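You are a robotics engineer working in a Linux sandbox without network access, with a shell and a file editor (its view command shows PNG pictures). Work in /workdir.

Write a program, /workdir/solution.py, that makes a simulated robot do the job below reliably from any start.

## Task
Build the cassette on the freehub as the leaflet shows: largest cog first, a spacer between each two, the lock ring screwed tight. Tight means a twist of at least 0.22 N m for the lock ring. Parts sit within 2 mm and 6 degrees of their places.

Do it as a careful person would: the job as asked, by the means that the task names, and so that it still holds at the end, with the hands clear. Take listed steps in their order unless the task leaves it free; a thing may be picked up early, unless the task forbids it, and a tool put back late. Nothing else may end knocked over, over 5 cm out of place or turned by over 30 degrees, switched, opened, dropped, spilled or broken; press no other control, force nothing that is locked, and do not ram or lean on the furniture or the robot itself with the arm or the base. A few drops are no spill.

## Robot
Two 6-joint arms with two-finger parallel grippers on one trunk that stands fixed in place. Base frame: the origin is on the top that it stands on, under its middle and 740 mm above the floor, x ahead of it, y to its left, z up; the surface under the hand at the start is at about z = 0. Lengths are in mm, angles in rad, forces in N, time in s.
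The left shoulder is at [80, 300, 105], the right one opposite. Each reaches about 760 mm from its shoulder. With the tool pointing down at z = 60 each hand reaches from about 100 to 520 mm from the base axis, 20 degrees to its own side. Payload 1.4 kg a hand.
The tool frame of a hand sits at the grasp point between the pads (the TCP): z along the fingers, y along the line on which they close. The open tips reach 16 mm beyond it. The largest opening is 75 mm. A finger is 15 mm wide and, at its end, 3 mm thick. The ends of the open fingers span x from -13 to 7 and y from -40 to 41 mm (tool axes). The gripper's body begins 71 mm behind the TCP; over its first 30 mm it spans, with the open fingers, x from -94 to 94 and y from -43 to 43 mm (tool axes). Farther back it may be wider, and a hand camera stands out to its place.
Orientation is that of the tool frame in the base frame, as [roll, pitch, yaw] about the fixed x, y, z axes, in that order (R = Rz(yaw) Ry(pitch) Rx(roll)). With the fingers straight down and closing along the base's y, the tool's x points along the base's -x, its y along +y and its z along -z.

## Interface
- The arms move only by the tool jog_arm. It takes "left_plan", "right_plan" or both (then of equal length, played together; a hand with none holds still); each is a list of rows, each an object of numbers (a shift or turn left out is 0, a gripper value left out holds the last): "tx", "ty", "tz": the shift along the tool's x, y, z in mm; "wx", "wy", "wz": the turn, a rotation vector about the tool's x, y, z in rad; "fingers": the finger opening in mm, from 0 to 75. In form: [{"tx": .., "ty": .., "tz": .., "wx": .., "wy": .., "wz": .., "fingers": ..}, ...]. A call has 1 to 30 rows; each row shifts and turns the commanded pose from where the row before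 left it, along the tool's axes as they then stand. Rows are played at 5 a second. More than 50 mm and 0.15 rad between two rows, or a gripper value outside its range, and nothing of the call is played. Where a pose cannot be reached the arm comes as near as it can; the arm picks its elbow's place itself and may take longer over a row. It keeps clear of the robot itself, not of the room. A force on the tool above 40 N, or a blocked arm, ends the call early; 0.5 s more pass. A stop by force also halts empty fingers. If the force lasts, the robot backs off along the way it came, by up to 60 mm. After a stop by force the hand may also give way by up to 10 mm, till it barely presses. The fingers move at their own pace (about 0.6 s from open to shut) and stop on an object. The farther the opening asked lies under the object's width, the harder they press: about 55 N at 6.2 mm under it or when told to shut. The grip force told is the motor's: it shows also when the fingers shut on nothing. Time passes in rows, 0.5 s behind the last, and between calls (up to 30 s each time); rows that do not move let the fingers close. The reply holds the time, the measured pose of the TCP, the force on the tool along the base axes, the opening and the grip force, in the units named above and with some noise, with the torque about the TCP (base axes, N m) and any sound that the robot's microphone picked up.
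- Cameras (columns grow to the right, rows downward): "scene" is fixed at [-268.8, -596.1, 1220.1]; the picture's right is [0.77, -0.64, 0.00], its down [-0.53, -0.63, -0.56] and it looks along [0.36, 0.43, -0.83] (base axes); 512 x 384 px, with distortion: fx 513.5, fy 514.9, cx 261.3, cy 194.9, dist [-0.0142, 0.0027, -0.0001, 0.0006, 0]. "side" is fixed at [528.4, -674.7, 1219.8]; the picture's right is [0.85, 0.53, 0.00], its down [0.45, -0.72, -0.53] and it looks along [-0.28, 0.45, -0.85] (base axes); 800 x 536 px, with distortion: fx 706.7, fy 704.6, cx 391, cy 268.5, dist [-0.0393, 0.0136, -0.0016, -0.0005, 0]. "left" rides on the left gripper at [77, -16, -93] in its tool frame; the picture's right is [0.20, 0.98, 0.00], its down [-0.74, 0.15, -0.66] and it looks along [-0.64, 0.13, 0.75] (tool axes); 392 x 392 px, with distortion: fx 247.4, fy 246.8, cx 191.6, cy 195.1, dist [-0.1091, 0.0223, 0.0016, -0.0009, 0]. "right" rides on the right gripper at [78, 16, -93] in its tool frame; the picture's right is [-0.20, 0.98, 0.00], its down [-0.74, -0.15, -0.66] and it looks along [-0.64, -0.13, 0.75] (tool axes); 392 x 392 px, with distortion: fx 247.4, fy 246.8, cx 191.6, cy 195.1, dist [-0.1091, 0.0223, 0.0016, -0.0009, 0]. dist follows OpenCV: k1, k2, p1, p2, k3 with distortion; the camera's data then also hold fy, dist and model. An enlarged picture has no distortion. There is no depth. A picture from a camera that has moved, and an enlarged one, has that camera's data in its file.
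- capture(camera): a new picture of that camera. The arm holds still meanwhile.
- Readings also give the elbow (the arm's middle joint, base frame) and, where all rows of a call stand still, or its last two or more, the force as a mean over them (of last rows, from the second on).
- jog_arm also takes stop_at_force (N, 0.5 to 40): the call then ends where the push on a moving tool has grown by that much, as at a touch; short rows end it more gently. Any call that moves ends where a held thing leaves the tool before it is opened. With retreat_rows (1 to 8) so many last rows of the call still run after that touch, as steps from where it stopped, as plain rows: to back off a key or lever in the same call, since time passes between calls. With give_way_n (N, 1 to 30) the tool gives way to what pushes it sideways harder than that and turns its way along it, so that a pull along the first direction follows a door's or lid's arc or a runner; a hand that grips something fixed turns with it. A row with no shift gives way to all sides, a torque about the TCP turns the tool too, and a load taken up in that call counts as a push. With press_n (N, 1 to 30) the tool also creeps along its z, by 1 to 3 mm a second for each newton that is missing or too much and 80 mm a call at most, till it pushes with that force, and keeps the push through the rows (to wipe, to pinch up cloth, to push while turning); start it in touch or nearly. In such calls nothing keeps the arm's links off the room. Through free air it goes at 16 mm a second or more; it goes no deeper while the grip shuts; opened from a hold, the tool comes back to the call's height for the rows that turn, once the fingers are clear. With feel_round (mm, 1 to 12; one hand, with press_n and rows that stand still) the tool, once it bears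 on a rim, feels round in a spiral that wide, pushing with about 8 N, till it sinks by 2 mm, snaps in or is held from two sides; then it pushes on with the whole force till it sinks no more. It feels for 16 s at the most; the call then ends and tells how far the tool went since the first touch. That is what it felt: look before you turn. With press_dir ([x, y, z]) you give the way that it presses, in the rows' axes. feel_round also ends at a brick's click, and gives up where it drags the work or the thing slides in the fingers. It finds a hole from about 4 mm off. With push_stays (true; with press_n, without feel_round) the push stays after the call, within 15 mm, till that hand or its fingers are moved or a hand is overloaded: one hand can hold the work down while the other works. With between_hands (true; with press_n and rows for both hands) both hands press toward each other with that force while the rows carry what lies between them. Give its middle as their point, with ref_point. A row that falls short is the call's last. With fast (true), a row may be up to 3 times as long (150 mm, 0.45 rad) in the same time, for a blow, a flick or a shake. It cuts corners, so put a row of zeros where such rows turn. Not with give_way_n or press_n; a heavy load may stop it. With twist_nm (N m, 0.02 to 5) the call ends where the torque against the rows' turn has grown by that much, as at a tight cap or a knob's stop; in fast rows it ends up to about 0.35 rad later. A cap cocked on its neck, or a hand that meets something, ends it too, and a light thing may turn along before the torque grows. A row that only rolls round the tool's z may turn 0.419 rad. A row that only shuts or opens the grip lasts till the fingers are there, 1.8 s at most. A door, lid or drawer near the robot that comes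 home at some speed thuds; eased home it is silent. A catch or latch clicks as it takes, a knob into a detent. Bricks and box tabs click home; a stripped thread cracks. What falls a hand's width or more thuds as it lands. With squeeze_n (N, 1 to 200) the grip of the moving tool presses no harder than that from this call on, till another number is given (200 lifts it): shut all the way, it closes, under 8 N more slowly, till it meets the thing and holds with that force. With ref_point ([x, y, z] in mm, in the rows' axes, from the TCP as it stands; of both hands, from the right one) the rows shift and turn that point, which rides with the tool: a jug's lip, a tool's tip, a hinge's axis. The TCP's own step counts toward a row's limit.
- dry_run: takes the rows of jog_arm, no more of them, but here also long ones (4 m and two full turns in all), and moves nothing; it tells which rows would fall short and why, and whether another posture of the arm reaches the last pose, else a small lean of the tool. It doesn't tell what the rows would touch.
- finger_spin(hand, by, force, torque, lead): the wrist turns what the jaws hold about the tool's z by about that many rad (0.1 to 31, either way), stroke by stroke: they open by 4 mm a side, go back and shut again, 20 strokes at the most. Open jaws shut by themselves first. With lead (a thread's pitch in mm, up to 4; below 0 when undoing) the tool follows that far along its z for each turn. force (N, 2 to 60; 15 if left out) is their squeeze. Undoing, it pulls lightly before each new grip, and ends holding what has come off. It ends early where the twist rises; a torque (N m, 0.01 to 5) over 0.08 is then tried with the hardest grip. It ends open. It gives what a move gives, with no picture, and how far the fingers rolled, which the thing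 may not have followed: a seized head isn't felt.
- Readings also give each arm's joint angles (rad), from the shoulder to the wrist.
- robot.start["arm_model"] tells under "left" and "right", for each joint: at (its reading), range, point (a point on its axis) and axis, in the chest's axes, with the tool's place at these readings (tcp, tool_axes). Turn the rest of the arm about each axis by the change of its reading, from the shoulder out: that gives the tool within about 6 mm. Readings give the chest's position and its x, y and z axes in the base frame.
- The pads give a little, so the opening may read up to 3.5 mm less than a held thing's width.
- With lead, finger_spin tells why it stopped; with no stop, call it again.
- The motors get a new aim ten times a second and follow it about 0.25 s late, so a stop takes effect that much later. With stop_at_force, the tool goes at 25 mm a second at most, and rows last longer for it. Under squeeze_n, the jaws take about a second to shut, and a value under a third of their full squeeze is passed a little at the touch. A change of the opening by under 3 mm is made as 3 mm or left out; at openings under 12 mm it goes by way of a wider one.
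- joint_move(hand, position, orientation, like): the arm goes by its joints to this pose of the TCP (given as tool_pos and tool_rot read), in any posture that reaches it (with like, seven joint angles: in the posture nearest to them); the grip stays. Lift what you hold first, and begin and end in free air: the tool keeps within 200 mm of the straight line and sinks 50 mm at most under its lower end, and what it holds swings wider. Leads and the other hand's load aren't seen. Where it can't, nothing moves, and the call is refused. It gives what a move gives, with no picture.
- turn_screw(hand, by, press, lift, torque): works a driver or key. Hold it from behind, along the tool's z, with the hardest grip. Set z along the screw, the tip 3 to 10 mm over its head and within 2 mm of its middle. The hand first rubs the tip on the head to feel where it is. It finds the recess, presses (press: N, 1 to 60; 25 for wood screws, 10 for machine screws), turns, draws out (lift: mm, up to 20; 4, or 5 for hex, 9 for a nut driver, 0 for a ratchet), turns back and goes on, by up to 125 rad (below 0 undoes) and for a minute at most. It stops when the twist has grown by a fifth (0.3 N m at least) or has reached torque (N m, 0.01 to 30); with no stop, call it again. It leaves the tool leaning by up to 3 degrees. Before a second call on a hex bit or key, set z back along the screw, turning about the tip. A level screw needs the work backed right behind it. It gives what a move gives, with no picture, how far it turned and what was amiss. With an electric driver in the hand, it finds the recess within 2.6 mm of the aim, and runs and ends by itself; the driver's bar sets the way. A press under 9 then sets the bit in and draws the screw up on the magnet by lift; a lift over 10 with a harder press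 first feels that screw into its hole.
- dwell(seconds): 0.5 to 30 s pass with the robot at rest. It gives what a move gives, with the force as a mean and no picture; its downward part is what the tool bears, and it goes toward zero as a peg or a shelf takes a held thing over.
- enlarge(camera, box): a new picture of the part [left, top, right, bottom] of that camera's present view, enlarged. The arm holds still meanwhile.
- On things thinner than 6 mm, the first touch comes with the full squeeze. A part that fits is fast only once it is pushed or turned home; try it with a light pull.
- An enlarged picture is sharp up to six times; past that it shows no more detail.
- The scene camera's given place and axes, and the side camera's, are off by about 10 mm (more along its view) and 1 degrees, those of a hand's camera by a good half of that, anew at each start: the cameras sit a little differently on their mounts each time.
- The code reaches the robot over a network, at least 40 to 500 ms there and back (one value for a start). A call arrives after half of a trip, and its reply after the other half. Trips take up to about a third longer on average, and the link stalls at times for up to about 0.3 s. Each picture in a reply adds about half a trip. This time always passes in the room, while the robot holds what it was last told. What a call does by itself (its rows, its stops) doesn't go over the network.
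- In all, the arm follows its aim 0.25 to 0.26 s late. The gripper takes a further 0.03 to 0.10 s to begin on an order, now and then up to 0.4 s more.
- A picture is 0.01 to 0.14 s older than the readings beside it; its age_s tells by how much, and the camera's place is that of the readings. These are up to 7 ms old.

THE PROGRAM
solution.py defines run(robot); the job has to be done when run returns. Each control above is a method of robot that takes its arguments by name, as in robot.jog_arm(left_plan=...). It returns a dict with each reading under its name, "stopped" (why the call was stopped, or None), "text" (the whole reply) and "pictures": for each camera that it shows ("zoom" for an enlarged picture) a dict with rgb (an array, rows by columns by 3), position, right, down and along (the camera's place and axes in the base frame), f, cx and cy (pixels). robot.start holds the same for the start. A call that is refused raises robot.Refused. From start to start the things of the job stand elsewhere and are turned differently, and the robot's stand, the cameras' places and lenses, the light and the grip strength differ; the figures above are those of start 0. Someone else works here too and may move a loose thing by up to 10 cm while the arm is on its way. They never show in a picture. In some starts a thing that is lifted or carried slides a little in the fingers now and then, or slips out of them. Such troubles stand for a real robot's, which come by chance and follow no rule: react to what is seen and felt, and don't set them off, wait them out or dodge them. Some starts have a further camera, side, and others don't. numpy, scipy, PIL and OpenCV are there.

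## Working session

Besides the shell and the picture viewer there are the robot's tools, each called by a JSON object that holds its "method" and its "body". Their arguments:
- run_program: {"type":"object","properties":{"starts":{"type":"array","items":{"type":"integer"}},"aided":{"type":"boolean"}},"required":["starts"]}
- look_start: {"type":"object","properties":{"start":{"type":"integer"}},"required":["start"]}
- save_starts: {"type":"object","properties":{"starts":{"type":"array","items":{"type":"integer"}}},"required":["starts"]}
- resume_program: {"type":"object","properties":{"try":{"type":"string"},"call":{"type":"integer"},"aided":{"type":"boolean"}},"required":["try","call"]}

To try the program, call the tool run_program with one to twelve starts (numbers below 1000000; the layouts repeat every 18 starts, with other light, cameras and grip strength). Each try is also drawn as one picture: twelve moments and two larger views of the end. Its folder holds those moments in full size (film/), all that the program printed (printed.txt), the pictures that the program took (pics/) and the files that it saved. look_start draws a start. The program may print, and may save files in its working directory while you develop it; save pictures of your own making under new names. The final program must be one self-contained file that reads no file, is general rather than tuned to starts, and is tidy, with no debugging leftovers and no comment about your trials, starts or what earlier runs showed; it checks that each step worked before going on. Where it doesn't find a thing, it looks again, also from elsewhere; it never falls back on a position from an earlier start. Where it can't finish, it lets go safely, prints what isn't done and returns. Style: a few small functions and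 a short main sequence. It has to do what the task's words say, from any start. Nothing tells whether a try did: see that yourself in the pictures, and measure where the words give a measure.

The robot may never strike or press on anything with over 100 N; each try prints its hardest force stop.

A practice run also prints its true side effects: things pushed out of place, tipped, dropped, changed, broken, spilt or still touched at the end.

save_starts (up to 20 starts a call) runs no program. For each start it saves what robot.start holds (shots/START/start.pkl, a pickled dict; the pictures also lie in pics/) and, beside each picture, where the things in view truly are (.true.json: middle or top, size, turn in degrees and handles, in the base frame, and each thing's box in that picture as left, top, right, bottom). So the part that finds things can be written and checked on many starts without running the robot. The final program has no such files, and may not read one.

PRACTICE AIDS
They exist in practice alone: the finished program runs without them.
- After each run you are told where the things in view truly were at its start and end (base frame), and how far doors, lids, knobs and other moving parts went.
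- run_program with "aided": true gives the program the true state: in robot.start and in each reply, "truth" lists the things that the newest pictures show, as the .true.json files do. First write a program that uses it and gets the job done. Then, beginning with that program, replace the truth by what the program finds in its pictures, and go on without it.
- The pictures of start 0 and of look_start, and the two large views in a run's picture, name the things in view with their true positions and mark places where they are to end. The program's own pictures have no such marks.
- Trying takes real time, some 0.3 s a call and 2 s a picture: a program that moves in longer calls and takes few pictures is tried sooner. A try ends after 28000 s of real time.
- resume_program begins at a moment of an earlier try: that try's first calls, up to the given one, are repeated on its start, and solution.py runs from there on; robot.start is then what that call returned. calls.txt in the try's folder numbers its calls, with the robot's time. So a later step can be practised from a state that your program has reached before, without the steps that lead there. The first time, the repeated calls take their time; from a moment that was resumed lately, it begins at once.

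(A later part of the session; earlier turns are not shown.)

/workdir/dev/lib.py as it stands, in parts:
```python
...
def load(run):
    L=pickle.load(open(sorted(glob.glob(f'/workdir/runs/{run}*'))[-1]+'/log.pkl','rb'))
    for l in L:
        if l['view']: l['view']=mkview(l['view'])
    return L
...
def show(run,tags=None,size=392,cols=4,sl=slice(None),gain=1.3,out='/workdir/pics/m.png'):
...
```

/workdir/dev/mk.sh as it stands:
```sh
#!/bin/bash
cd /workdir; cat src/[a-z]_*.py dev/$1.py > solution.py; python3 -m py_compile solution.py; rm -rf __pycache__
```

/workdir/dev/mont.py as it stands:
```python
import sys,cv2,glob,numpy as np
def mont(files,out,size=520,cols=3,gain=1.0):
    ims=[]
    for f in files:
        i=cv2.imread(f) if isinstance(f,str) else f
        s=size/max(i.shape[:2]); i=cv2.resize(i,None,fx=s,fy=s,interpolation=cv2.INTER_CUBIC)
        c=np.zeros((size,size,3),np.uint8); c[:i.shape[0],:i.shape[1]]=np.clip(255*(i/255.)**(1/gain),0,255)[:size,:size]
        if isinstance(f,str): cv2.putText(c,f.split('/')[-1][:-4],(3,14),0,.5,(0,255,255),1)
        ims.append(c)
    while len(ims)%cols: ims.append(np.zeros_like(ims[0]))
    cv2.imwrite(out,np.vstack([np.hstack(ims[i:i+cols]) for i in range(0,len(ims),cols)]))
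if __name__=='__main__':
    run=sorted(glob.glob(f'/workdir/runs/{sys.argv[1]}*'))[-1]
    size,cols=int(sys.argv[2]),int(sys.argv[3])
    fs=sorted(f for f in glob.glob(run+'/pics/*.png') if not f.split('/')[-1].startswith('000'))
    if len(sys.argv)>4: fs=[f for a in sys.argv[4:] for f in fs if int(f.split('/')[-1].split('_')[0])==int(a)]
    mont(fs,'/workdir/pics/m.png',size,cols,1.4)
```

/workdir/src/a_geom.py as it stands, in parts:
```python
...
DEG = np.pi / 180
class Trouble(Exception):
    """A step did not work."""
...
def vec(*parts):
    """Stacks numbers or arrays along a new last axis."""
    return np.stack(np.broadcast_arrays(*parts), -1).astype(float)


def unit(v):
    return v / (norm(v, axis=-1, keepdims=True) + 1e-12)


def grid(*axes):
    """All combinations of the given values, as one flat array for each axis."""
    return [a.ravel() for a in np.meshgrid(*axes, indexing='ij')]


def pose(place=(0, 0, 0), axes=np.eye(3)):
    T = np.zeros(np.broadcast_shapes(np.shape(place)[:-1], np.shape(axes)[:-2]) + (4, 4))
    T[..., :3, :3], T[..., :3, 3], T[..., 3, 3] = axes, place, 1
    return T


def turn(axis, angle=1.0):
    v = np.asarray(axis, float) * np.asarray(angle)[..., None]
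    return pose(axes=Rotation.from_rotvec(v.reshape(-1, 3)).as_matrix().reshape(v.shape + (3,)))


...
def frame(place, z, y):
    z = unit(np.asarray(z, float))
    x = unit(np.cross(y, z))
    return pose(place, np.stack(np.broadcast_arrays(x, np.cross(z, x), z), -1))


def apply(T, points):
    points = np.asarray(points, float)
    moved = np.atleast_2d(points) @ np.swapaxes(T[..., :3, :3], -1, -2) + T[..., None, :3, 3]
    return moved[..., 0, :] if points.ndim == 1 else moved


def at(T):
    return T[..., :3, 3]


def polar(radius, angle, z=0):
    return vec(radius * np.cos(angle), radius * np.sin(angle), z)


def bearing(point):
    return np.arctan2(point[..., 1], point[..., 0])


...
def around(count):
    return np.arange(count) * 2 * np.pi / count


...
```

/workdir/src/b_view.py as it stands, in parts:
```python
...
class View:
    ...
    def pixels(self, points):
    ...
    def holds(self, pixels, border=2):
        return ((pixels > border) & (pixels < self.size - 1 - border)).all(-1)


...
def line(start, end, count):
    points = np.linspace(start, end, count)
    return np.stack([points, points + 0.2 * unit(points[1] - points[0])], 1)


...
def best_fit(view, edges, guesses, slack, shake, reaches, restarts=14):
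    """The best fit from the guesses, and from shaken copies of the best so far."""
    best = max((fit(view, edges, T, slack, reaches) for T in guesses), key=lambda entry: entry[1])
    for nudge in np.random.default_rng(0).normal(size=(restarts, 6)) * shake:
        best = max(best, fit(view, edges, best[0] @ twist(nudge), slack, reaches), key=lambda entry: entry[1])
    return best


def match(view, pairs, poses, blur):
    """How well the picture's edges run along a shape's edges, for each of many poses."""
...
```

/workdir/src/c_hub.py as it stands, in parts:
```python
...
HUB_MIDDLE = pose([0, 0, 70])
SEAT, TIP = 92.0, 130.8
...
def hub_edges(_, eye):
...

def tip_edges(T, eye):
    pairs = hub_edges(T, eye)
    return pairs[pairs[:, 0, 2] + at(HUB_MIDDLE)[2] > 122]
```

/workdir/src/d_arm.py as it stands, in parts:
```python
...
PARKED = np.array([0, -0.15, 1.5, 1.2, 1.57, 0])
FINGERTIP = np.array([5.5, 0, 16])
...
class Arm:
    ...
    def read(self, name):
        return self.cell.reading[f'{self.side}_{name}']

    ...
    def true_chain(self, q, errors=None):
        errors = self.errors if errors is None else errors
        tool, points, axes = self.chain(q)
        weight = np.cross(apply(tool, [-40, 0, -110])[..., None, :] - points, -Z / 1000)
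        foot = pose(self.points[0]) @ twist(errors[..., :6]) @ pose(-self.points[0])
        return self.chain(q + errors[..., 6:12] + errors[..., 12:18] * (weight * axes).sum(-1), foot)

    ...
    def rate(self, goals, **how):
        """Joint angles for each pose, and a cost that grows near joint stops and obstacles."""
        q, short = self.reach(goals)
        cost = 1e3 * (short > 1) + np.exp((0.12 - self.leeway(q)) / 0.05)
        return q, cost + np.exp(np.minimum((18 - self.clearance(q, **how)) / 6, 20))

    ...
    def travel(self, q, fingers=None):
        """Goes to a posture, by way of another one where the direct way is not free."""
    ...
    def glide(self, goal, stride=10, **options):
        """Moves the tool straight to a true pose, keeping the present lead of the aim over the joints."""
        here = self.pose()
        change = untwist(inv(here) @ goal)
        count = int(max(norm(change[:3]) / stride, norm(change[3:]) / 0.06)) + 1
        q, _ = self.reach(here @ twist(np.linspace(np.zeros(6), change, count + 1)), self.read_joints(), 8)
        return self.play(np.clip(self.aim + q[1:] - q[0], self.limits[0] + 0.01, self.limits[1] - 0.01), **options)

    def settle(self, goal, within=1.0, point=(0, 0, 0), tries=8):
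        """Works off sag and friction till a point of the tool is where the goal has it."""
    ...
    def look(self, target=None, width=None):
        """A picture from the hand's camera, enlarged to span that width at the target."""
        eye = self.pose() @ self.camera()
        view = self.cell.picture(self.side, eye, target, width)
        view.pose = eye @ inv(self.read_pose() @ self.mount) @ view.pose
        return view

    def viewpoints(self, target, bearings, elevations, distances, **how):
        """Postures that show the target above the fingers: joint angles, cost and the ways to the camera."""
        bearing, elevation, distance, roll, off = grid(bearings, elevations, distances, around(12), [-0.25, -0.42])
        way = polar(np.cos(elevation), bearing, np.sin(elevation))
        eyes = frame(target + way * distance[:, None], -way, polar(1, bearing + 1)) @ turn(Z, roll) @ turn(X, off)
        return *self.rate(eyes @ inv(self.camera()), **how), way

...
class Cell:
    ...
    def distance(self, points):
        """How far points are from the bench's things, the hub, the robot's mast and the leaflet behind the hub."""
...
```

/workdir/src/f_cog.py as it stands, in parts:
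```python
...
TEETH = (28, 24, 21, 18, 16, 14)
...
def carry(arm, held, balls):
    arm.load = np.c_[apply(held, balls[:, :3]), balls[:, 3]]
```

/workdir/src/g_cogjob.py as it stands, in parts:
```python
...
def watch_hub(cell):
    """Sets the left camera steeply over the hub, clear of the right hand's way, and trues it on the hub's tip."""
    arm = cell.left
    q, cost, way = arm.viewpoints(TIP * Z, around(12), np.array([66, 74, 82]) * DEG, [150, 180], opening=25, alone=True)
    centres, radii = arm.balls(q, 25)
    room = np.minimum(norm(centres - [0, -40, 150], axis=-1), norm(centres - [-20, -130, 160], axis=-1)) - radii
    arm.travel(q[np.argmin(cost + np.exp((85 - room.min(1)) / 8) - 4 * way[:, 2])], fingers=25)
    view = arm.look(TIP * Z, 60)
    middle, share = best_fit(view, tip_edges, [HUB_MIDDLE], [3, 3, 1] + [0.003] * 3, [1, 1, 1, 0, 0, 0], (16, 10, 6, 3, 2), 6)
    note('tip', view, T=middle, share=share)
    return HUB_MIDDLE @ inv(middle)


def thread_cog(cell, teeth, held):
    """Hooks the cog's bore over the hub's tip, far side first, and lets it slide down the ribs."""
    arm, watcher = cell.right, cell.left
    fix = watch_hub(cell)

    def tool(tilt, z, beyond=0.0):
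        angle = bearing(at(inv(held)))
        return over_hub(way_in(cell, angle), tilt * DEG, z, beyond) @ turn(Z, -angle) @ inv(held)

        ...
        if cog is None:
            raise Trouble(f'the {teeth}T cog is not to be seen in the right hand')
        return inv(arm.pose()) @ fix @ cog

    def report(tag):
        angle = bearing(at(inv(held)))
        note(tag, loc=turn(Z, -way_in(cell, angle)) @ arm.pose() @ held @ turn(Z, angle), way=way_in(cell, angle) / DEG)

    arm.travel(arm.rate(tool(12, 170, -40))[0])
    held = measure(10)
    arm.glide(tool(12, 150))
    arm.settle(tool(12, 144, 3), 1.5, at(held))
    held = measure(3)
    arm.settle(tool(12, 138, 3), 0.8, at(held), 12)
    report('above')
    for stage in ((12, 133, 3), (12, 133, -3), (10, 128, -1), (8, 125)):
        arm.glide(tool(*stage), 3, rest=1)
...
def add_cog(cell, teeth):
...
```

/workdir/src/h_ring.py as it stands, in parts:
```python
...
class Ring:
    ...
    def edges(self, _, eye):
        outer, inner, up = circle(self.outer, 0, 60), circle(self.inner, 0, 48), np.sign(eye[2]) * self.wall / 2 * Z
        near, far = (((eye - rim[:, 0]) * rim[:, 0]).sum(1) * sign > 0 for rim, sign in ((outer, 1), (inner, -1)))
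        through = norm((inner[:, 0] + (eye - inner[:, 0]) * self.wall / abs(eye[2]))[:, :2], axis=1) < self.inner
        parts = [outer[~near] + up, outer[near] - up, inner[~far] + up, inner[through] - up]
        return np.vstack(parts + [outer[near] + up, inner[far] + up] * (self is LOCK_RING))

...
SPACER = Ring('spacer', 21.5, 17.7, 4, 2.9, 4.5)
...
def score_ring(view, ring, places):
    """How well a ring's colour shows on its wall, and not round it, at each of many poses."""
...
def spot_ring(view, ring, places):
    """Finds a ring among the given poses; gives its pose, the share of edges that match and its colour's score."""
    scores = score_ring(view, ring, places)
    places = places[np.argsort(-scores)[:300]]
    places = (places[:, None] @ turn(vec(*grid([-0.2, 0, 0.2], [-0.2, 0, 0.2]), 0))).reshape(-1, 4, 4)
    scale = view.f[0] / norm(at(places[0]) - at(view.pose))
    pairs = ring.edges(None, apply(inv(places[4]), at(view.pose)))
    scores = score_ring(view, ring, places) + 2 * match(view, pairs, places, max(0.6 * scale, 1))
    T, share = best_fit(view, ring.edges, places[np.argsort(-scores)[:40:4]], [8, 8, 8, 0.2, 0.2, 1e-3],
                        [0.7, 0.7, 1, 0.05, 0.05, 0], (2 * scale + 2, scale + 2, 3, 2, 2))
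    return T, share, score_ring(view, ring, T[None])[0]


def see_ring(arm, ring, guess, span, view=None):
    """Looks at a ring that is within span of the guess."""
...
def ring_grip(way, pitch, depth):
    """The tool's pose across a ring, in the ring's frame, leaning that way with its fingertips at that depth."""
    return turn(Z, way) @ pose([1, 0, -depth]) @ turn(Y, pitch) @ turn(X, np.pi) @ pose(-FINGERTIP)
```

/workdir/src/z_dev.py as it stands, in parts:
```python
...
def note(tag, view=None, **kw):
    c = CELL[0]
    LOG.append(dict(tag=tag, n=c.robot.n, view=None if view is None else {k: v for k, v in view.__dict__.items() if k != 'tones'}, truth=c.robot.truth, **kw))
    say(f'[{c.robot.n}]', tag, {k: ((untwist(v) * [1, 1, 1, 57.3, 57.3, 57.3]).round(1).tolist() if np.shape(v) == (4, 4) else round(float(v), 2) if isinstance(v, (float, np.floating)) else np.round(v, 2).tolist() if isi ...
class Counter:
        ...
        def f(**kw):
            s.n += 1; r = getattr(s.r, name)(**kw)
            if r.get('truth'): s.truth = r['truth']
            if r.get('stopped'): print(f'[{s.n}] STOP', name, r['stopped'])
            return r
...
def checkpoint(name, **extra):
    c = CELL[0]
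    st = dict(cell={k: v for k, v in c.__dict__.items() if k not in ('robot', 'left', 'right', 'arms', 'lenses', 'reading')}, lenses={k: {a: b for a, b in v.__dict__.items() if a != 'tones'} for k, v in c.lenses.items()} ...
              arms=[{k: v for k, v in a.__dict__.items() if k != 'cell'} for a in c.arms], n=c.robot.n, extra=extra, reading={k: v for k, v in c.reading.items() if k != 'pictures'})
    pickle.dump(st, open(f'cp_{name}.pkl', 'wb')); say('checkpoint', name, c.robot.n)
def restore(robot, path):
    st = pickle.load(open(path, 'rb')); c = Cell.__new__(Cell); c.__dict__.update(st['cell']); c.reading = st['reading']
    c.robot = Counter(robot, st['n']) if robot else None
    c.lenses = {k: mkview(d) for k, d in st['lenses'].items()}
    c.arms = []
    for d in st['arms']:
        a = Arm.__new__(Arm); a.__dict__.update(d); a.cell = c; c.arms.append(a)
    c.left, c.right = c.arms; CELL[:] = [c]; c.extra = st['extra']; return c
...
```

View /workdir/pics/m.png

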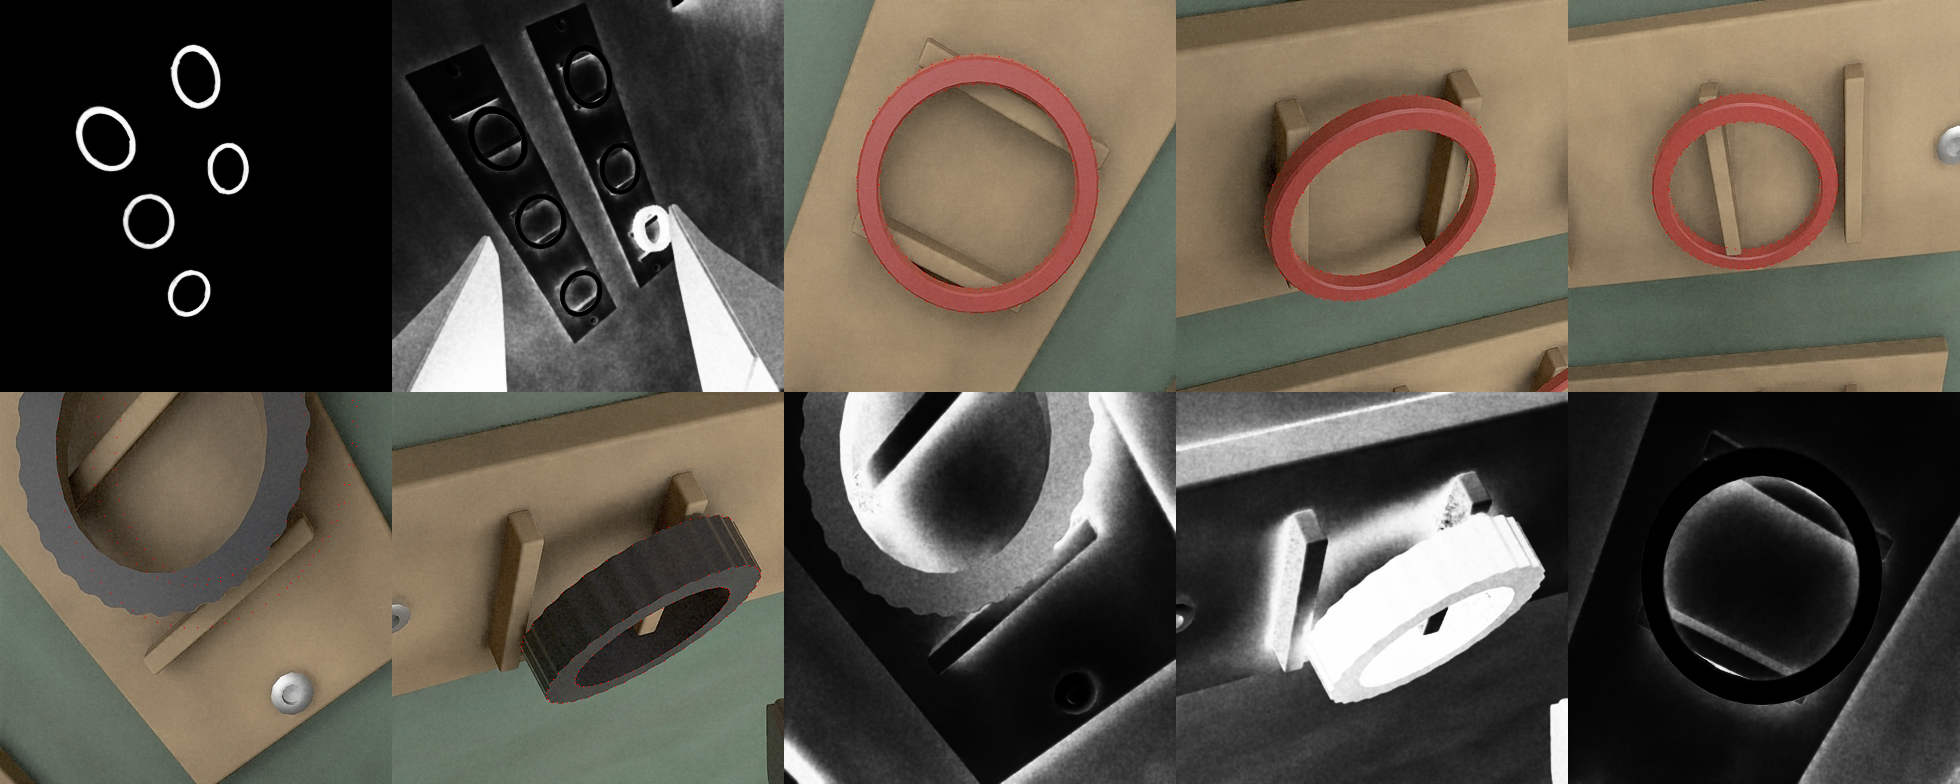

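```bash
cd /workdir; python3 - <<'EOF'
p='/workdir/src/h_ring.py'; s=open(p).read()
a=s.index('    scores = score_ring(view, ring, places)\n'); b=s.index('    T, share = best_fit(view, ring.edges')
s=s[:a]+'''    for tilts in (turn(vec(*grid([-0.2, 0, 0.2], [-0.2, 0, 0.2]), 0)), None):
        middle = places[len(places) // 2]
        blur = max(0.8 * view.f[0] / norm(at(middle) - at(view.pose)), 1)
        pairs = ring.edges(None, apply(inv(middle), at(view.pose)))[::2]
        places = places[np.argsort(-score_ring(view, ring, places) - 2 * match(view, pairs, places, blur))[:300]]
        if tilts is not None:
            places = (places[:, None] @ tilts).reshape(-1, 4, 4)
'''+s[b:]
s=s.replace("places[np.argsort(-scores)[:40:4]]","places[:40:4]").replace("(2 * scale + 2, scale + 2, 3, 2, 2)","(2 * blur + 3, blur + 2, 3, 2, 2)")
open(p,'w').write(s)
p='/workdir/src/c_hub.py'; s=open(p).read()
a=s.index('def tip_edges')
s=s[:a]+'''def tip_edges(T, eye):
    pairs = hub_edges(T, eye)
    across = unit(np.cross(Z, eye))
    sides = [line(s * r * across + foot * Z, s * r * across + top * Z, 6) - at(HUB_MIDDLE)
             for s in (1, -1) for r, foot, top in ((15.7, 124, 128.5), (4.65, 131.5, 133.5))]
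    return np.vstack([pairs[pairs[:, 0, 2] + at(HUB_MIDDLE)[2] > 122]] + sides * int(unit(eye - 60 * Z)[2] < 0.8))


def true_on_tip(arm):
    """The correction that makes the arm's camera see the hub's tip where it is."""
    view = arm.look(TIP * Z, 60)
    middle, share = best_fit(view, tip_edges, [HUB_MIDDLE], [2, 2, 1.5] + [0.001] * 3, [1, 1, 1, 0, 0, 0], (16, 10, 6, 3, 2), 10)
    note('tip', view, T=middle, share=share)
    return HUB_MIDDLE @ inv(middle) if share > 0.4 else np.eye(4)


'''
open(p,'w').write(s)
p='/workdir/src/g_cogjob.py'; s=open(p).read()
a=s.index('    view = arm.look(TIP * Z, 60)'); b=s.index('def thread_cog')
s=s[:a]+'    return true_on_tip(arm)\n\n\n'+s[b:]
s=s.replace("tool(12, 170, -40)","tool(12, 165, -10)")
open(p,'w').write(s)
EOF
cat > src/i_ringjob.py <<'EOF'
# ---------------------------------------------------------------- putting a ring on

def find_ring(cell, ring):
    """Looks over the bench, first where the rings are laid out."""
    arm = cell.right
    for target in ([25, -275, 17], [25, -275, 17]):
        q, cost, way = arm.viewpoints(np.array(target), around(12), np.array([60, 70]) * DEG, [270], opening=75)
        arm.travel(q[np.argmin(cost + way[:, 0])], fingers=75)
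        view = arm.look(np.array(target), 300)
        places = pose(target + vec(*grid(np.arange(-140, 141, 2), np.arange(-160, 161, 2)), 0))
        places = places[view.holds(view.pixels(at(places)), 10) & (cell.distance(at(places) + 30 * Z) > 0)]
        T, share, score = spot_ring(view, ring, places)
        note('ring', view, _P=apply(T, ring.edges(T, apply(inv(T), at(view.pose)))[:, 0]), T=T, score=score, share=share)
        if share > 0.5 and score > 0.3:
            return T
    raise Trouble(f'no {ring.name} is to be seen')


def home_way(arm):
    """The way from the hub to the arm's foot."""
    return bearing(arm.true_chain(arm.zero)[1][0])


def ring_pitch(arm):
    """The least lean of the hand with which the arm holds a ring level over the hub and can turn it."""
    pitches = np.arange(18, 42, 3) * DEG
    grips = pose(150 * Z) @ ring_grip(home_way(arm) + np.array([[-0.5], [0], [0.5]]), pitches, 4)
    return pitches[np.argmin(arm.rate(grips, skip=6, alone=True)[1].sum(0) + 5 * pitches)]


def level_frame(T):
    """The frame of a round part with its z upward and its x as near the bench's x as can be."""
    return frame(at(T), T[:3, 2] * np.sign(T[2, 2]), Y)


def take_ring(cell, ring, place):
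    arm, pitch, opening = cell.right, ring_pitch(cell.right), 2 * ring.outer + 16
    ways = around(36)
    grips = level_frame(place) @ ring_grip(ways, pitch, ring.depth)
    q, cost = arm.rate(pose(30 * Z) @ grips, opening=opening, skip=6)
    cost = cost + arm.rate(grips, opening=opening, skip=6)[1] + 10 * np.cos(ways) ** 2
    way = ways[cost.argmin()]
    note('choice', way=way / DEG, pitch=pitch / DEG, cost=cost.min())
    arm.travel(q[cost.argmin()], fingers=opening)
    arm.settle(pose(22 * Z) @ grips[cost.argmin()], 2.5)
    place = see_ring(arm, ring, place, 10)
    if place is None:
        raise Trouble(f'the {ring.name} is not where it was')
    grip = level_frame(place) @ ring_grip(way, pitch, ring.depth)
    arm.settle(pose(10 * Z) @ grip, 1.2, FINGERTIP)
    miss = arm.settle(grip, 1, FINGERTIP, 4)
    held = inv(arm.pose()) @ level_frame(place)
    note('down', arm.look(at(place), 80), miss=miss, off=inv(place) @ arm.pose() @ inv(grip) @ place)
    width = arm.grip(0)
    note('shut', arm.look(at(place), 80), w=width)
    if abs(width - 2 * ring.outer + 1) > 3:
        raise Trouble(f'the hand did not get hold of the {ring.name}')
    arm.glide(pose(40 * Z) @ arm.pose())
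    carry(arm, held, ring.balls)
    return held


def bring_ring(cell, ring, held):
    """Carries a ring over the hub and measures both; gives the tool's pose for any shift of the ring."""
    arm, way = cell.right, home_way(cell.right)

    def tool(place):
        return pose(place) @ turn(Z, way - bearing(inv(held)[:3, 0])) @ inv(held)

    arm.travel(arm.rate(pose(160 * Z) @ turn(polar(1, way + np.pi / 2), 0.15) @ tool(0 * Z))[0])
    place = see_ring(arm, ring, arm.pose() @ held, 8)
    if place is None:
        raise Trouble(f'the {ring.name} is not to be seen in the hand')
    held = inv(arm.pose()) @ level_frame(place)
    fix = true_on_tip(arm)
    return (lambda place: inv(fix) @ tool(place)), held, fix


def add_spacer(cell):
    arm = cell.right
    held = take_ring(cell, SPACER, find_ring(cell, SPACER))
    tool, held, fix = bring_ring(cell, SPACER, held)
    report = lambda tag, **k: note(tag, arm.look(115 * Z, 80), loc=fix @ arm.pose() @ held, F=np.array(arm.read('contact_force')), **k)
    arm.glide(tool(145 * Z))
    miss = arm.settle(tool(138 * Z), 0.8, at(held), 10)
    report('above', miss=miss)
    miss = arm.settle(tool(127.5 * Z), 0.7, at(held), 6)
    report('round', miss=miss)
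    arm.glide(tool(max(cell.stack + 5, 112) * Z), 3, rest=1)
    report('low')
    arm.grip(2 * SPACER.outer + 12)
    arm.load = arm.load[:0]
    arm.glide(tool(145 * Z), 8)
    report('after')
    cell.stack += 4


EOF
cat > dev/x7.py <<'EOF'
def experiment(robot):
    c=restore(robot,'/workdir/runs/016_start15/cp_cog28.pkl'); L,R=c.arms
    for n in TEETH[1:]:
        L.travel(PARKED); add_spacer(c); R.travel(PARKED); checkpoint(f'before{n}')
        add_cog(c,n); checkpoint(f'cog{n}')
EOF
dev/mk.sh x7
```

```text
(no output)
```

{"method": "resume_program", "body": {"try": "016_start15", "call": 114}}

```text
start 15: the program ran to its end; ended at 942 s after 449 calls; force stops 0; side effects: none; picture: runs/017_start15/film.png
truly, at the start (base frame, mm): twenty-eight tooth cog middle [340.0, 293.0, 65.0], turned 90.0 degrees; cog spacer middle [273.0, -210.0, 14.0], turned -94.0 degrees; twenty-four tooth cog middle [340.0, 193.0, 57.0], turned 90.0 degrees; cog spacer middle [270.0, -275.0, 17.0], turned -90.0 degrees; twenty-one tooth cog middle [340.0, 393.0, 50.0], turned 90.0 degrees; cog spacer middle [270.0, -350.0, 17.0], turned -90.0 degrees; eighteen tooth cog middle [339.0, 145.0, 44.0], turned 0.0 degrees; cog spacer middle [360.0, -201.0, 17.0], turned -87.0 degrees; sixteen tooth cog middle [339.0, 245.0, 40.0], turned 0.0 degrees; cog spacer middle [357.0, -275.0, 17.0], turned -89.0 degrees; fourteen tooth cog middle [338.0, 345.0, 36.0], turned 0.0 degrees; lock ring middle [366.0, -341.0, 18.0], turned -92.0 degrees; leaflet middle [557.0, 37.0, 133.0], turned -85.0 degrees; enamel mug middle [630.0, -580.0, 40.0], turned -76.0 degrees; small enamel tin middle [630.0, 580.0, 36.0], turned -110.0 degrees
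truly, at the end (base frame, mm): twenty-eight tooth cog middle [290.0, 0.0, 93.0], turned -172.0 degrees; cog spacer middle [290.0, 0.0, 118.0], turned -130.0 degrees; twenty-four tooth cog middle [290.0, 0.0, 99.0], turned -168.0 degrees; cog spacer middle [290.0, 0.0, 107.0], turned -132.0 degrees; twenty-one tooth cog middle [289.0, -1.0, 104.0], turned -170.0 degrees; cog spacer middle [290.0, 0.0, 96.0], turned 54.0 degrees; eighteen tooth cog middle [290.0, -1.0, 110.0], turned -169.0 degrees; cog spacer middle [290.0, 0.0, 101.0], turned 36.0 degrees; sixteen tooth cog middle [289.0, 0.0, 115.0], turned -171.0 degrees; cog spacer middle [290.0, 0.0, 112.0], turned 44.0 degrees; fourteen tooth cog middle [290.0, -1.0, 121.0], turned -170.0 degrees; lock ring middle [366.0, -341.0, 18.0], turned -92.0 degrees; leaflet middle [557.0, 37.0, 133.0], turned -85.0 degrees
```

```bash
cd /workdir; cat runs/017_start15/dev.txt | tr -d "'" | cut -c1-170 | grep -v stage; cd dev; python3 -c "
from lib import *
show('017',tags=['ring','down','shut','tip','above','round','low','after'],size=280,cols=7,gain=1.3,sl=slice(0,35))"
```

```text
[117] ring {T: [-19.0, -349.9, 16.0, 0.3, -0.6, 0.0], score: 0.97, share: 0.94}
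[117] choice {way: 90.0, pitch: 18.0, cost: 0.03}
[120] ring {T: [-22.0, -352.7, 16.0, -0.8, 0.4, 0.1], off: [-3.0, -2.8, -0.0, -1.1, 1.0, 0.1], score: 0.96, share: 0.97}
[128] down {miss: 0.77, off: [-0.7, 0.0, 0.3, -0.0, 0.0, 0.0]}
[130] shut {w: 41.5}
[134] ring {T: [-3.0, -6.7, 159.3, -3.1, -10.1, 143.2], off: [0.3, 2.9, 1.6, 0.2, -0.3, 0.0], score: 0.93, share: 0.94}
[135] tip {T: [0.8, 3.0, 69.9, -0.0, 0.0, -0.0], share: 0.47}
[144] above {loc: [0.2, 0.6, 138.0, 0.0, -0.1, 1.1], F: [1.9, 1.0, 0.0], miss: 0.64}
[147] round {loc: [-0.1, 0.3, 127.7, 0.3, -0.1, 1.2], F: [0.6, 0.7, 0.6], miss: 0.32}
[149] low {loc: [-0.2, 0.2, 114.6, 0.1, -0.1, 1.0], F: [1.3, 1.5, 1.1]}
[152] after {loc: [0.5, 0.0, 144.2, 0.6, -0.4, 0.8], F: [-1.1, -0.8, -1.6]}
checkpoint before24 153
[155] cog {teeth: 24, at: [27.01, 273.22, 57.9], share: 0.13, y: 280, side: -1}
[158] cog {teeth: 24, at: [49.18, 191.78, 57.57], share: 0.61, y: 180, side: 1}
[159] cog {teeth: 24, off: [0.2, -0.1, 0.2, 0.0, 0.2, 120.1], share: 0.67}
[166] pinch {w: 1.6, moved: [0.2, 0.7, 1.1, -0.3, -0.0, 0.0]}
[171] cog {teeth: 24, off: [1.1, 1.0, 1.3, -0.2, 0.2, 120.5], share: 0.83}
[171] choice {off: -117.0, cost: 0.18, way: 263.62}
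[178] pinch {w: 1.6, moved: [-0.4, 0.1, 0.9, 0.3, 0.1, 0.0]}
[183] tip {T: [0.2, -0.2, 69.4, 0.0, -0.0, -0.0], share: 0.67}
[185] cog {teeth: 24, off: [0.2, 2.2, 0.9, -1.4, 0.1, 119.9], share: 0.67}
[189] cog {teeth: 24, off: [2.3, -0.3, 0.0, -0.0, 0.2, -0.2], share: 0.81}
[200] above {loc: [-2.8, -0.3, 137.6, -0.1, -12.1, 0.1], way: 260.46}
[205] cog {teeth: 24, off: [-1.5, 0.4, 1.2, 0.1, -0.1, 0.1], share: 0.76}
[205] seen {loc: [-1.1, -0.1, 128.8, 0.4, -7.5, 0.0], way: 261.67}
[208] top {}
[209] side {}
checkpoint cog24 209
[212] ring {T: [71.2, -200.3, 13.7, -0.8, 0.0, 0.0], score: 0.96, share: 0.97}
[212] choice {way: 100.0, pitch: 18.0, cost: 6.48}
[217] ring {T: [68.7, -202.9, 15.5, -0.7, 0.4, -0.0], off: [-2.5, -2.6, 1.7, 0.1, 0.3, 0.0], score: 0.97, share: 0.97}
[224] down {miss: 1.19, off: [-0.3, 0.0, -1.2, 0.0, 0.2, 0.2]}
[226] shut {w: 41.5}
[230] ring {T: [-2.2, -1.6, 157.5, -1.5, -9.9, 133.5], off: [0.2, 0.1, 0.1, 0.1, -0.1, -0.0], score: 0.93, share: 0.91}
[231] tip {T: [1.2, 2.5, 70.2, -0.0, 0.0, 0.0], share: 0.5}
[242] above {loc: [-0.3, -0.2, 137.8, 0.1, 0.3, 0.6], F: [-0.7, -1.4, -2.0], miss: 0.41}
[247] round {loc: [-0.3, -0.2, 127.7, 0.0, -0.1, 0.7], F: [-2.2, -3.6, -1.3], miss: 0.49}
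[249] low {loc: [-0.9, -0.4, 121.5, 0.4, -0.2, 0.7], F: [0.9, 0.3, 7.5]}
[252] after {loc: [0.9, 1.1, 140.2, -0.1, 0.0, 0.7], F: [-1.2, -2.3, -1.8]}
checkpoint before21 253
[255] cog {teeth: 21, at: [45.38, 240.54, 47.42], share: 0.17, y: 280, side: -1}
[258] cog {teeth: 21, at: [46.93, 148.99, 48.87], share: 0.2, y: 180, side: 1}
[261] cog {teeth: 21, at: [48.9, 390.71, 54.75], share: 0.76, y: 380, side: -1}
[262] cog {teeth: 21, off: [-0.1, -0.1, -0.1, -0.0, 0.1, -119.9], share: 0.78}
[268] pinch {w: 1.6, moved: [-0.5, 0.4, 1.0, -0.1, 0.0, 0.2]}
[272] cog {teeth: 21, off: [0.9, 2.9, 2.4, 0.5, 0.2, 120.0], share: 0.82}
[272] choice {off: -117.0, cost: 0.23, way: 262.7}
[278] pinch {w: 1.6, moved: [0.1, -0.2, 1.4, 0.1, -0.0, -0.1]}
[283] tip {T: [0.3, -0.4, 68.7, 0.0, 0.0, -0.0], share: 0.64}
[285] cog {teeth: 21, off: [-1.8, 2.3, 2.0, -1.3, 0.7, 120.0], share: 0.71}
[293] cog {teeth: 21, off: [0.4, -0.7, -0.1, -0.0, -0.5, -120.1], share: 0.75}
[295] above {loc: [-2.7, 0.4, 138.3, -0.0, -11.9, -0.1], way: 259.91}
[300] cog {teeth: 21, off: [-0.2, -0.3, 1.6, -0.1, -0.2, -120.0], share: 0.75}
[300] seen {loc: [0.2, -0.5, 124.8, -0.4, -8.0, 0.1], way: 259.82}
[303] top {}
[304] side {}
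checkpoint cog21 304
[307] ring {T: [-18.0, -274.1, 12.8, -2.1, -1.9, -0.2], score: 0.94, share: 0.95}
[307] choice {way: 270.0, pitch: 18.0, cost: 0.05}
[310] ring {T: [-21.4, -271.3, 15.5, -0.5, 0.4, -0.2], off: [-3.3, 2.7, 2.9, 1.6, 2.3, 0.0], score: 0.58, share: 0.94}
[320] down {miss: 2.59, off: [-2.7, 0.2, -1.9, 0.0, 0.6, 0.0]}
[322] shut {w: 41.5}
[325] ring {T: [-3.9, 1.3, 159.9, 8.8, -2.7, -35.1], off: [-3.4, -0.3, 0.5, 0.2, -0.3, -0.0], score: 0.94, share: 0.92}
[326] tip {T: [0.2, 2.0, 70.5, -0.0, 0.0, 0.0], share: 0.5}
[334] above {loc: [0.0, -0.3, 138.2, -0.2, -0.0, 0.3], F: [-1.7, -1.8, -1.4], miss: 0.37}
[340] round {loc: [0.3, -0.2, 127.8, 0.2, -0.3, 0.1], F: [1.9, 2.3, 0.8], miss: 0.49}
[342] low {loc: [0.8, -0.7, 121.3, 1.2, -0.8, -0.0], F: [-0.6, 1.3, 3.5]}
[345] after {loc: [-0.9, -1.2, 140.3, -0.0, 0.3, 0.2], F: [-1.4, -3.0, -2.6]}
checkpoint before18 346
[348] cog {teeth: 18, at: [46.36, 337.89, 42.3], share: 0.22, y: 280, side: -1}
[351] cog {teeth: 18, at: [48.64, 143.87, 46.68], share: 0.56, y: 180, side: 1}
[352] cog {teeth: 18, off: [-0.5, 0.2, 0.9, -1.1, 0.9, 120.0], share: 0.64}
[357] pinch {w: 1.2, moved: [-0.7, -0.1, 0.3, -0.1, 0.0, -0.4]}
[362] cog {teeth: 18, off: [-0.4, 1.3, 1.3, -0.0, 0.5, -119.7], share: 0.85}
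[362] choice {off: -121.0, cost: 0.07, way: 264.0}
[370] pinch {w: 1.2, moved: [-0.1, -0.7, 0.0, -0.1, 0.1, 0.3]}
[375] tip {T: [0.6, -0.1, 69.1, 0.0, -0.0, -0.0], share: 0.75}
[377] cog {teeth: 18, off: [0.2, 1.2, 1.1, 1.0, -0.3, 0.4], share: 0.71}
[385] cog {teeth: 18, off: [-0.6, -0.4, -0.3, -0.5, 0.5, -0.0], share: 0.7}
[387] above {loc: [-3.3, 0.3, 138.2, 0.2, -11.8, 0.1], way: 265.1}
[392] cog {teeth: 18, off: [0.7, 0.6, 1.6, 0.2, -0.5, 0.0], share: 0.71}
[392] seen {loc: [0.3, -0.5, 125.8, -0.3, -7.6, 0.2], way: 265.7}
[395] top {}
[396] side {}
checkpoint cog18 396
[399] ring {T: [67.8, -274.0, 14.9, -0.5, 0.5, -0.0], score: 0.96, share: 0.95}
[399] choice {way: 100.0, pitch: 18.0, cost: 4.1}
[403] ring {T: [65.6, -276.3, 16.0, -0.7, 0.4, 0.0], off: [-2.1, -2.4, 1.1, -0.1, -0.1, -0.0], score: 0.97, share: 0.99}
[407] down {miss: 0.73, off: [0.6, 0.2, -0.3, -0.1, -0.0, 0.2]}
[409] shut {w: 41.5}
[413] ring {T: [-2.4, -1.2, 166.0, -1.3, -11.7, 133.0], off: [1.3, 0.8, 1.5, 0.0, -0.3, 0.0], score: 0.93, share: 0.92}
[414] tip {T: [0.9, 2.8, 69.9, -0.0, 0.0, -0.0], share: 0.58}
[417] above {loc: [-0.1, -0.3, 137.6, -0.6, 0.1, 1.5], F: [-1.4, -3.7, -0.9], miss: 0.5}
[424] round {loc: [-0.0, 0.5, 130.2, 0.3, -0.2, 1.1], F: [0.6, 1.0, 1.4], miss: 1.1}
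[426] low {loc: [0.7, 0.5, 120.6, 0.2, -0.3, 1.0], F: [1.2, 1.0, 0.5]}
[429] after {loc: [0.6, -0.4, 144.0, 0.5, -0.3, 1.2], F: [-2.0, -2.6, -1.7]}
checkpoint before16 430
[432] cog {teeth: 16, at: [47.35, 243.36, 43.53], share: 0.68, y: 280, side: -1}
[433] cog {teeth: 16, off: [0.0, -0.1, -0.1, -0.1, -0.0, -0.0], share: 0.68}
[439] pinch {w: 1.2, moved: [0.4, 0.4, 1.6, 0.0, -0.0, 0.0]}
[443] cog {teeth: 16, off: [-1.1, 3.4, 0.4, 0.6, 0.0, -0.1], share: 0.84}
[443] choice {off: -123.0, cost: 0.03, way: 262.53}
[449] pinch {w: 1.2, moved: [0.8, -0.3, 1.0, 0.3, 0.3, -0.0]}
[454] tip {T: [0.5, -0.3, 69.3, 0.0, 0.0, 0.0], share: 0.73}
[456] cog {teeth: 16, off: [0.2, -1.0, 1.9, -0.5, -0.7, 0.3], share: 0.63}
[459] cog {teeth: 16, off: [-1.0, 1.8, 0.4, 0.5, -0.1, -0.3], share: 0.61}
[460] above {loc: [-3.0, -0.2, 137.8, -0.1, -12.2, -0.3], way: 261.27}
[465] cog {teeth: 16, off: [0.8, -1.0, 0.5, -0.3, 0.0, 0.2], share: 0.67}
[465] seen {loc: [-0.3, -0.6, 124.5, -0.3, -7.5, 0.1], way: 262.77}
[468] top {}
[469] side {}
checkpoint cog16 469
[472] ring {T: [80.6, -341.2, 18.2, -8.5, 12.2, -0.4], score: -0.0, share: 0.86}
[474] ring {T: [-16.7, -209.7, 13.2, -5.0, 10.1, -1.1], score: 0.57, share: 0.58}
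[474] choice {way: 270.0, pitch: 18.0, cost: 0.15}
[478] ring {T: [-19.3, -206.5, 12.0, -4.0, 10.1, -1.2], off: [-2.5, 3.3, -1.4, 1.0, 0.0, -0.0], score: 0.74, share: 0.97}
[485] down {miss: 1.98, off: [-1.1, -0.2, -1.8, -0.0, 0.2, 0.0]}
[487] shut {w: 41.5}
[490] ring {T: [-5.9, -1.5, 160.1, 6.9, -1.1, -35.3], off: [-2.0, -1.4, 0.8, -2.1, 1.0, 0.0], score: 0.93, share: 0.92}
[491] tip {T: [0.4, 2.3, 70.7, -0.0, -0.0, -0.0], share: 0.47}
[495] above {loc: [-0.1, -0.4, 137.5, -0.4, 0.0, -0.3], F: [-0.3, 0.0, 1.5], miss: 0.65}
[502] round {loc: [-0.0, 0.7, 128.7, 0.3, -0.2, -0.2], F: [1.7, 1.3, 0.3], miss: 1.27}
[504] low {loc: [0.6, -0.3, 126.3, 0.3, -0.3, -0.3], F: [-0.5, 1.1, -0.3]}
[507] after {loc: [-0.8, -2.1, 143.7, 0.1, -0.2, -0.3], F: [-0.4, -0.4, -1.6]}
checkpoint before14 508
[510] cog {teeth: 14, at: [47.25, 340.42, 40.78], share: 0.7, y: 280, side: -1}
[511] cog {teeth: 14, off: [-0.2, -0.2, -0.3, 0.3, 0.3, 0.0], share: 0.67}
[517] pinch {w: 0.9, moved: [0.2, 0.3, -0.0, 0.1, -0.1, 0.2]}
[522] cog {teeth: 14, off: [0.9, 3.9, 0.8, 0.6, 0.3, -0.3], share: 0.85}
[522] choice {off: -125.0, cost: 0.01, way: 263.29}
[533] pinch {w: 0.9, moved: [1.3, -0.7, -0.4, 0.2, 0.2, -0.0]}
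[538] tip {T: [0.5, -0.3, 69.6, 0.0, 0.0, -0.0], share: 0.73}
[540] cog {teeth: 14, off: [1.0, -2.1, 2.0, -0.3, -0.6, 0.5], share: 0.65}
[550] cog {teeth: 14, off: [0.3, 0.6, 0.6, 0.2, 0.0, -0.0], share: 0.59}
[554] above {loc: [-3.0, 0.4, 138.1, -0.3, -11.8, 0.1], way: 264.07}
[559] cog {teeth: 14, off: [-0.0, -0.8, 1.0, -0.2, 0.1, -0.0], share: 0.63}
[559] seen {loc: [0.1, -0.3, 126.6, 0.3, -7.5, 0.2], way: 264.37}
[562] top {}
[563] side {}
checkpoint cog14 563
```

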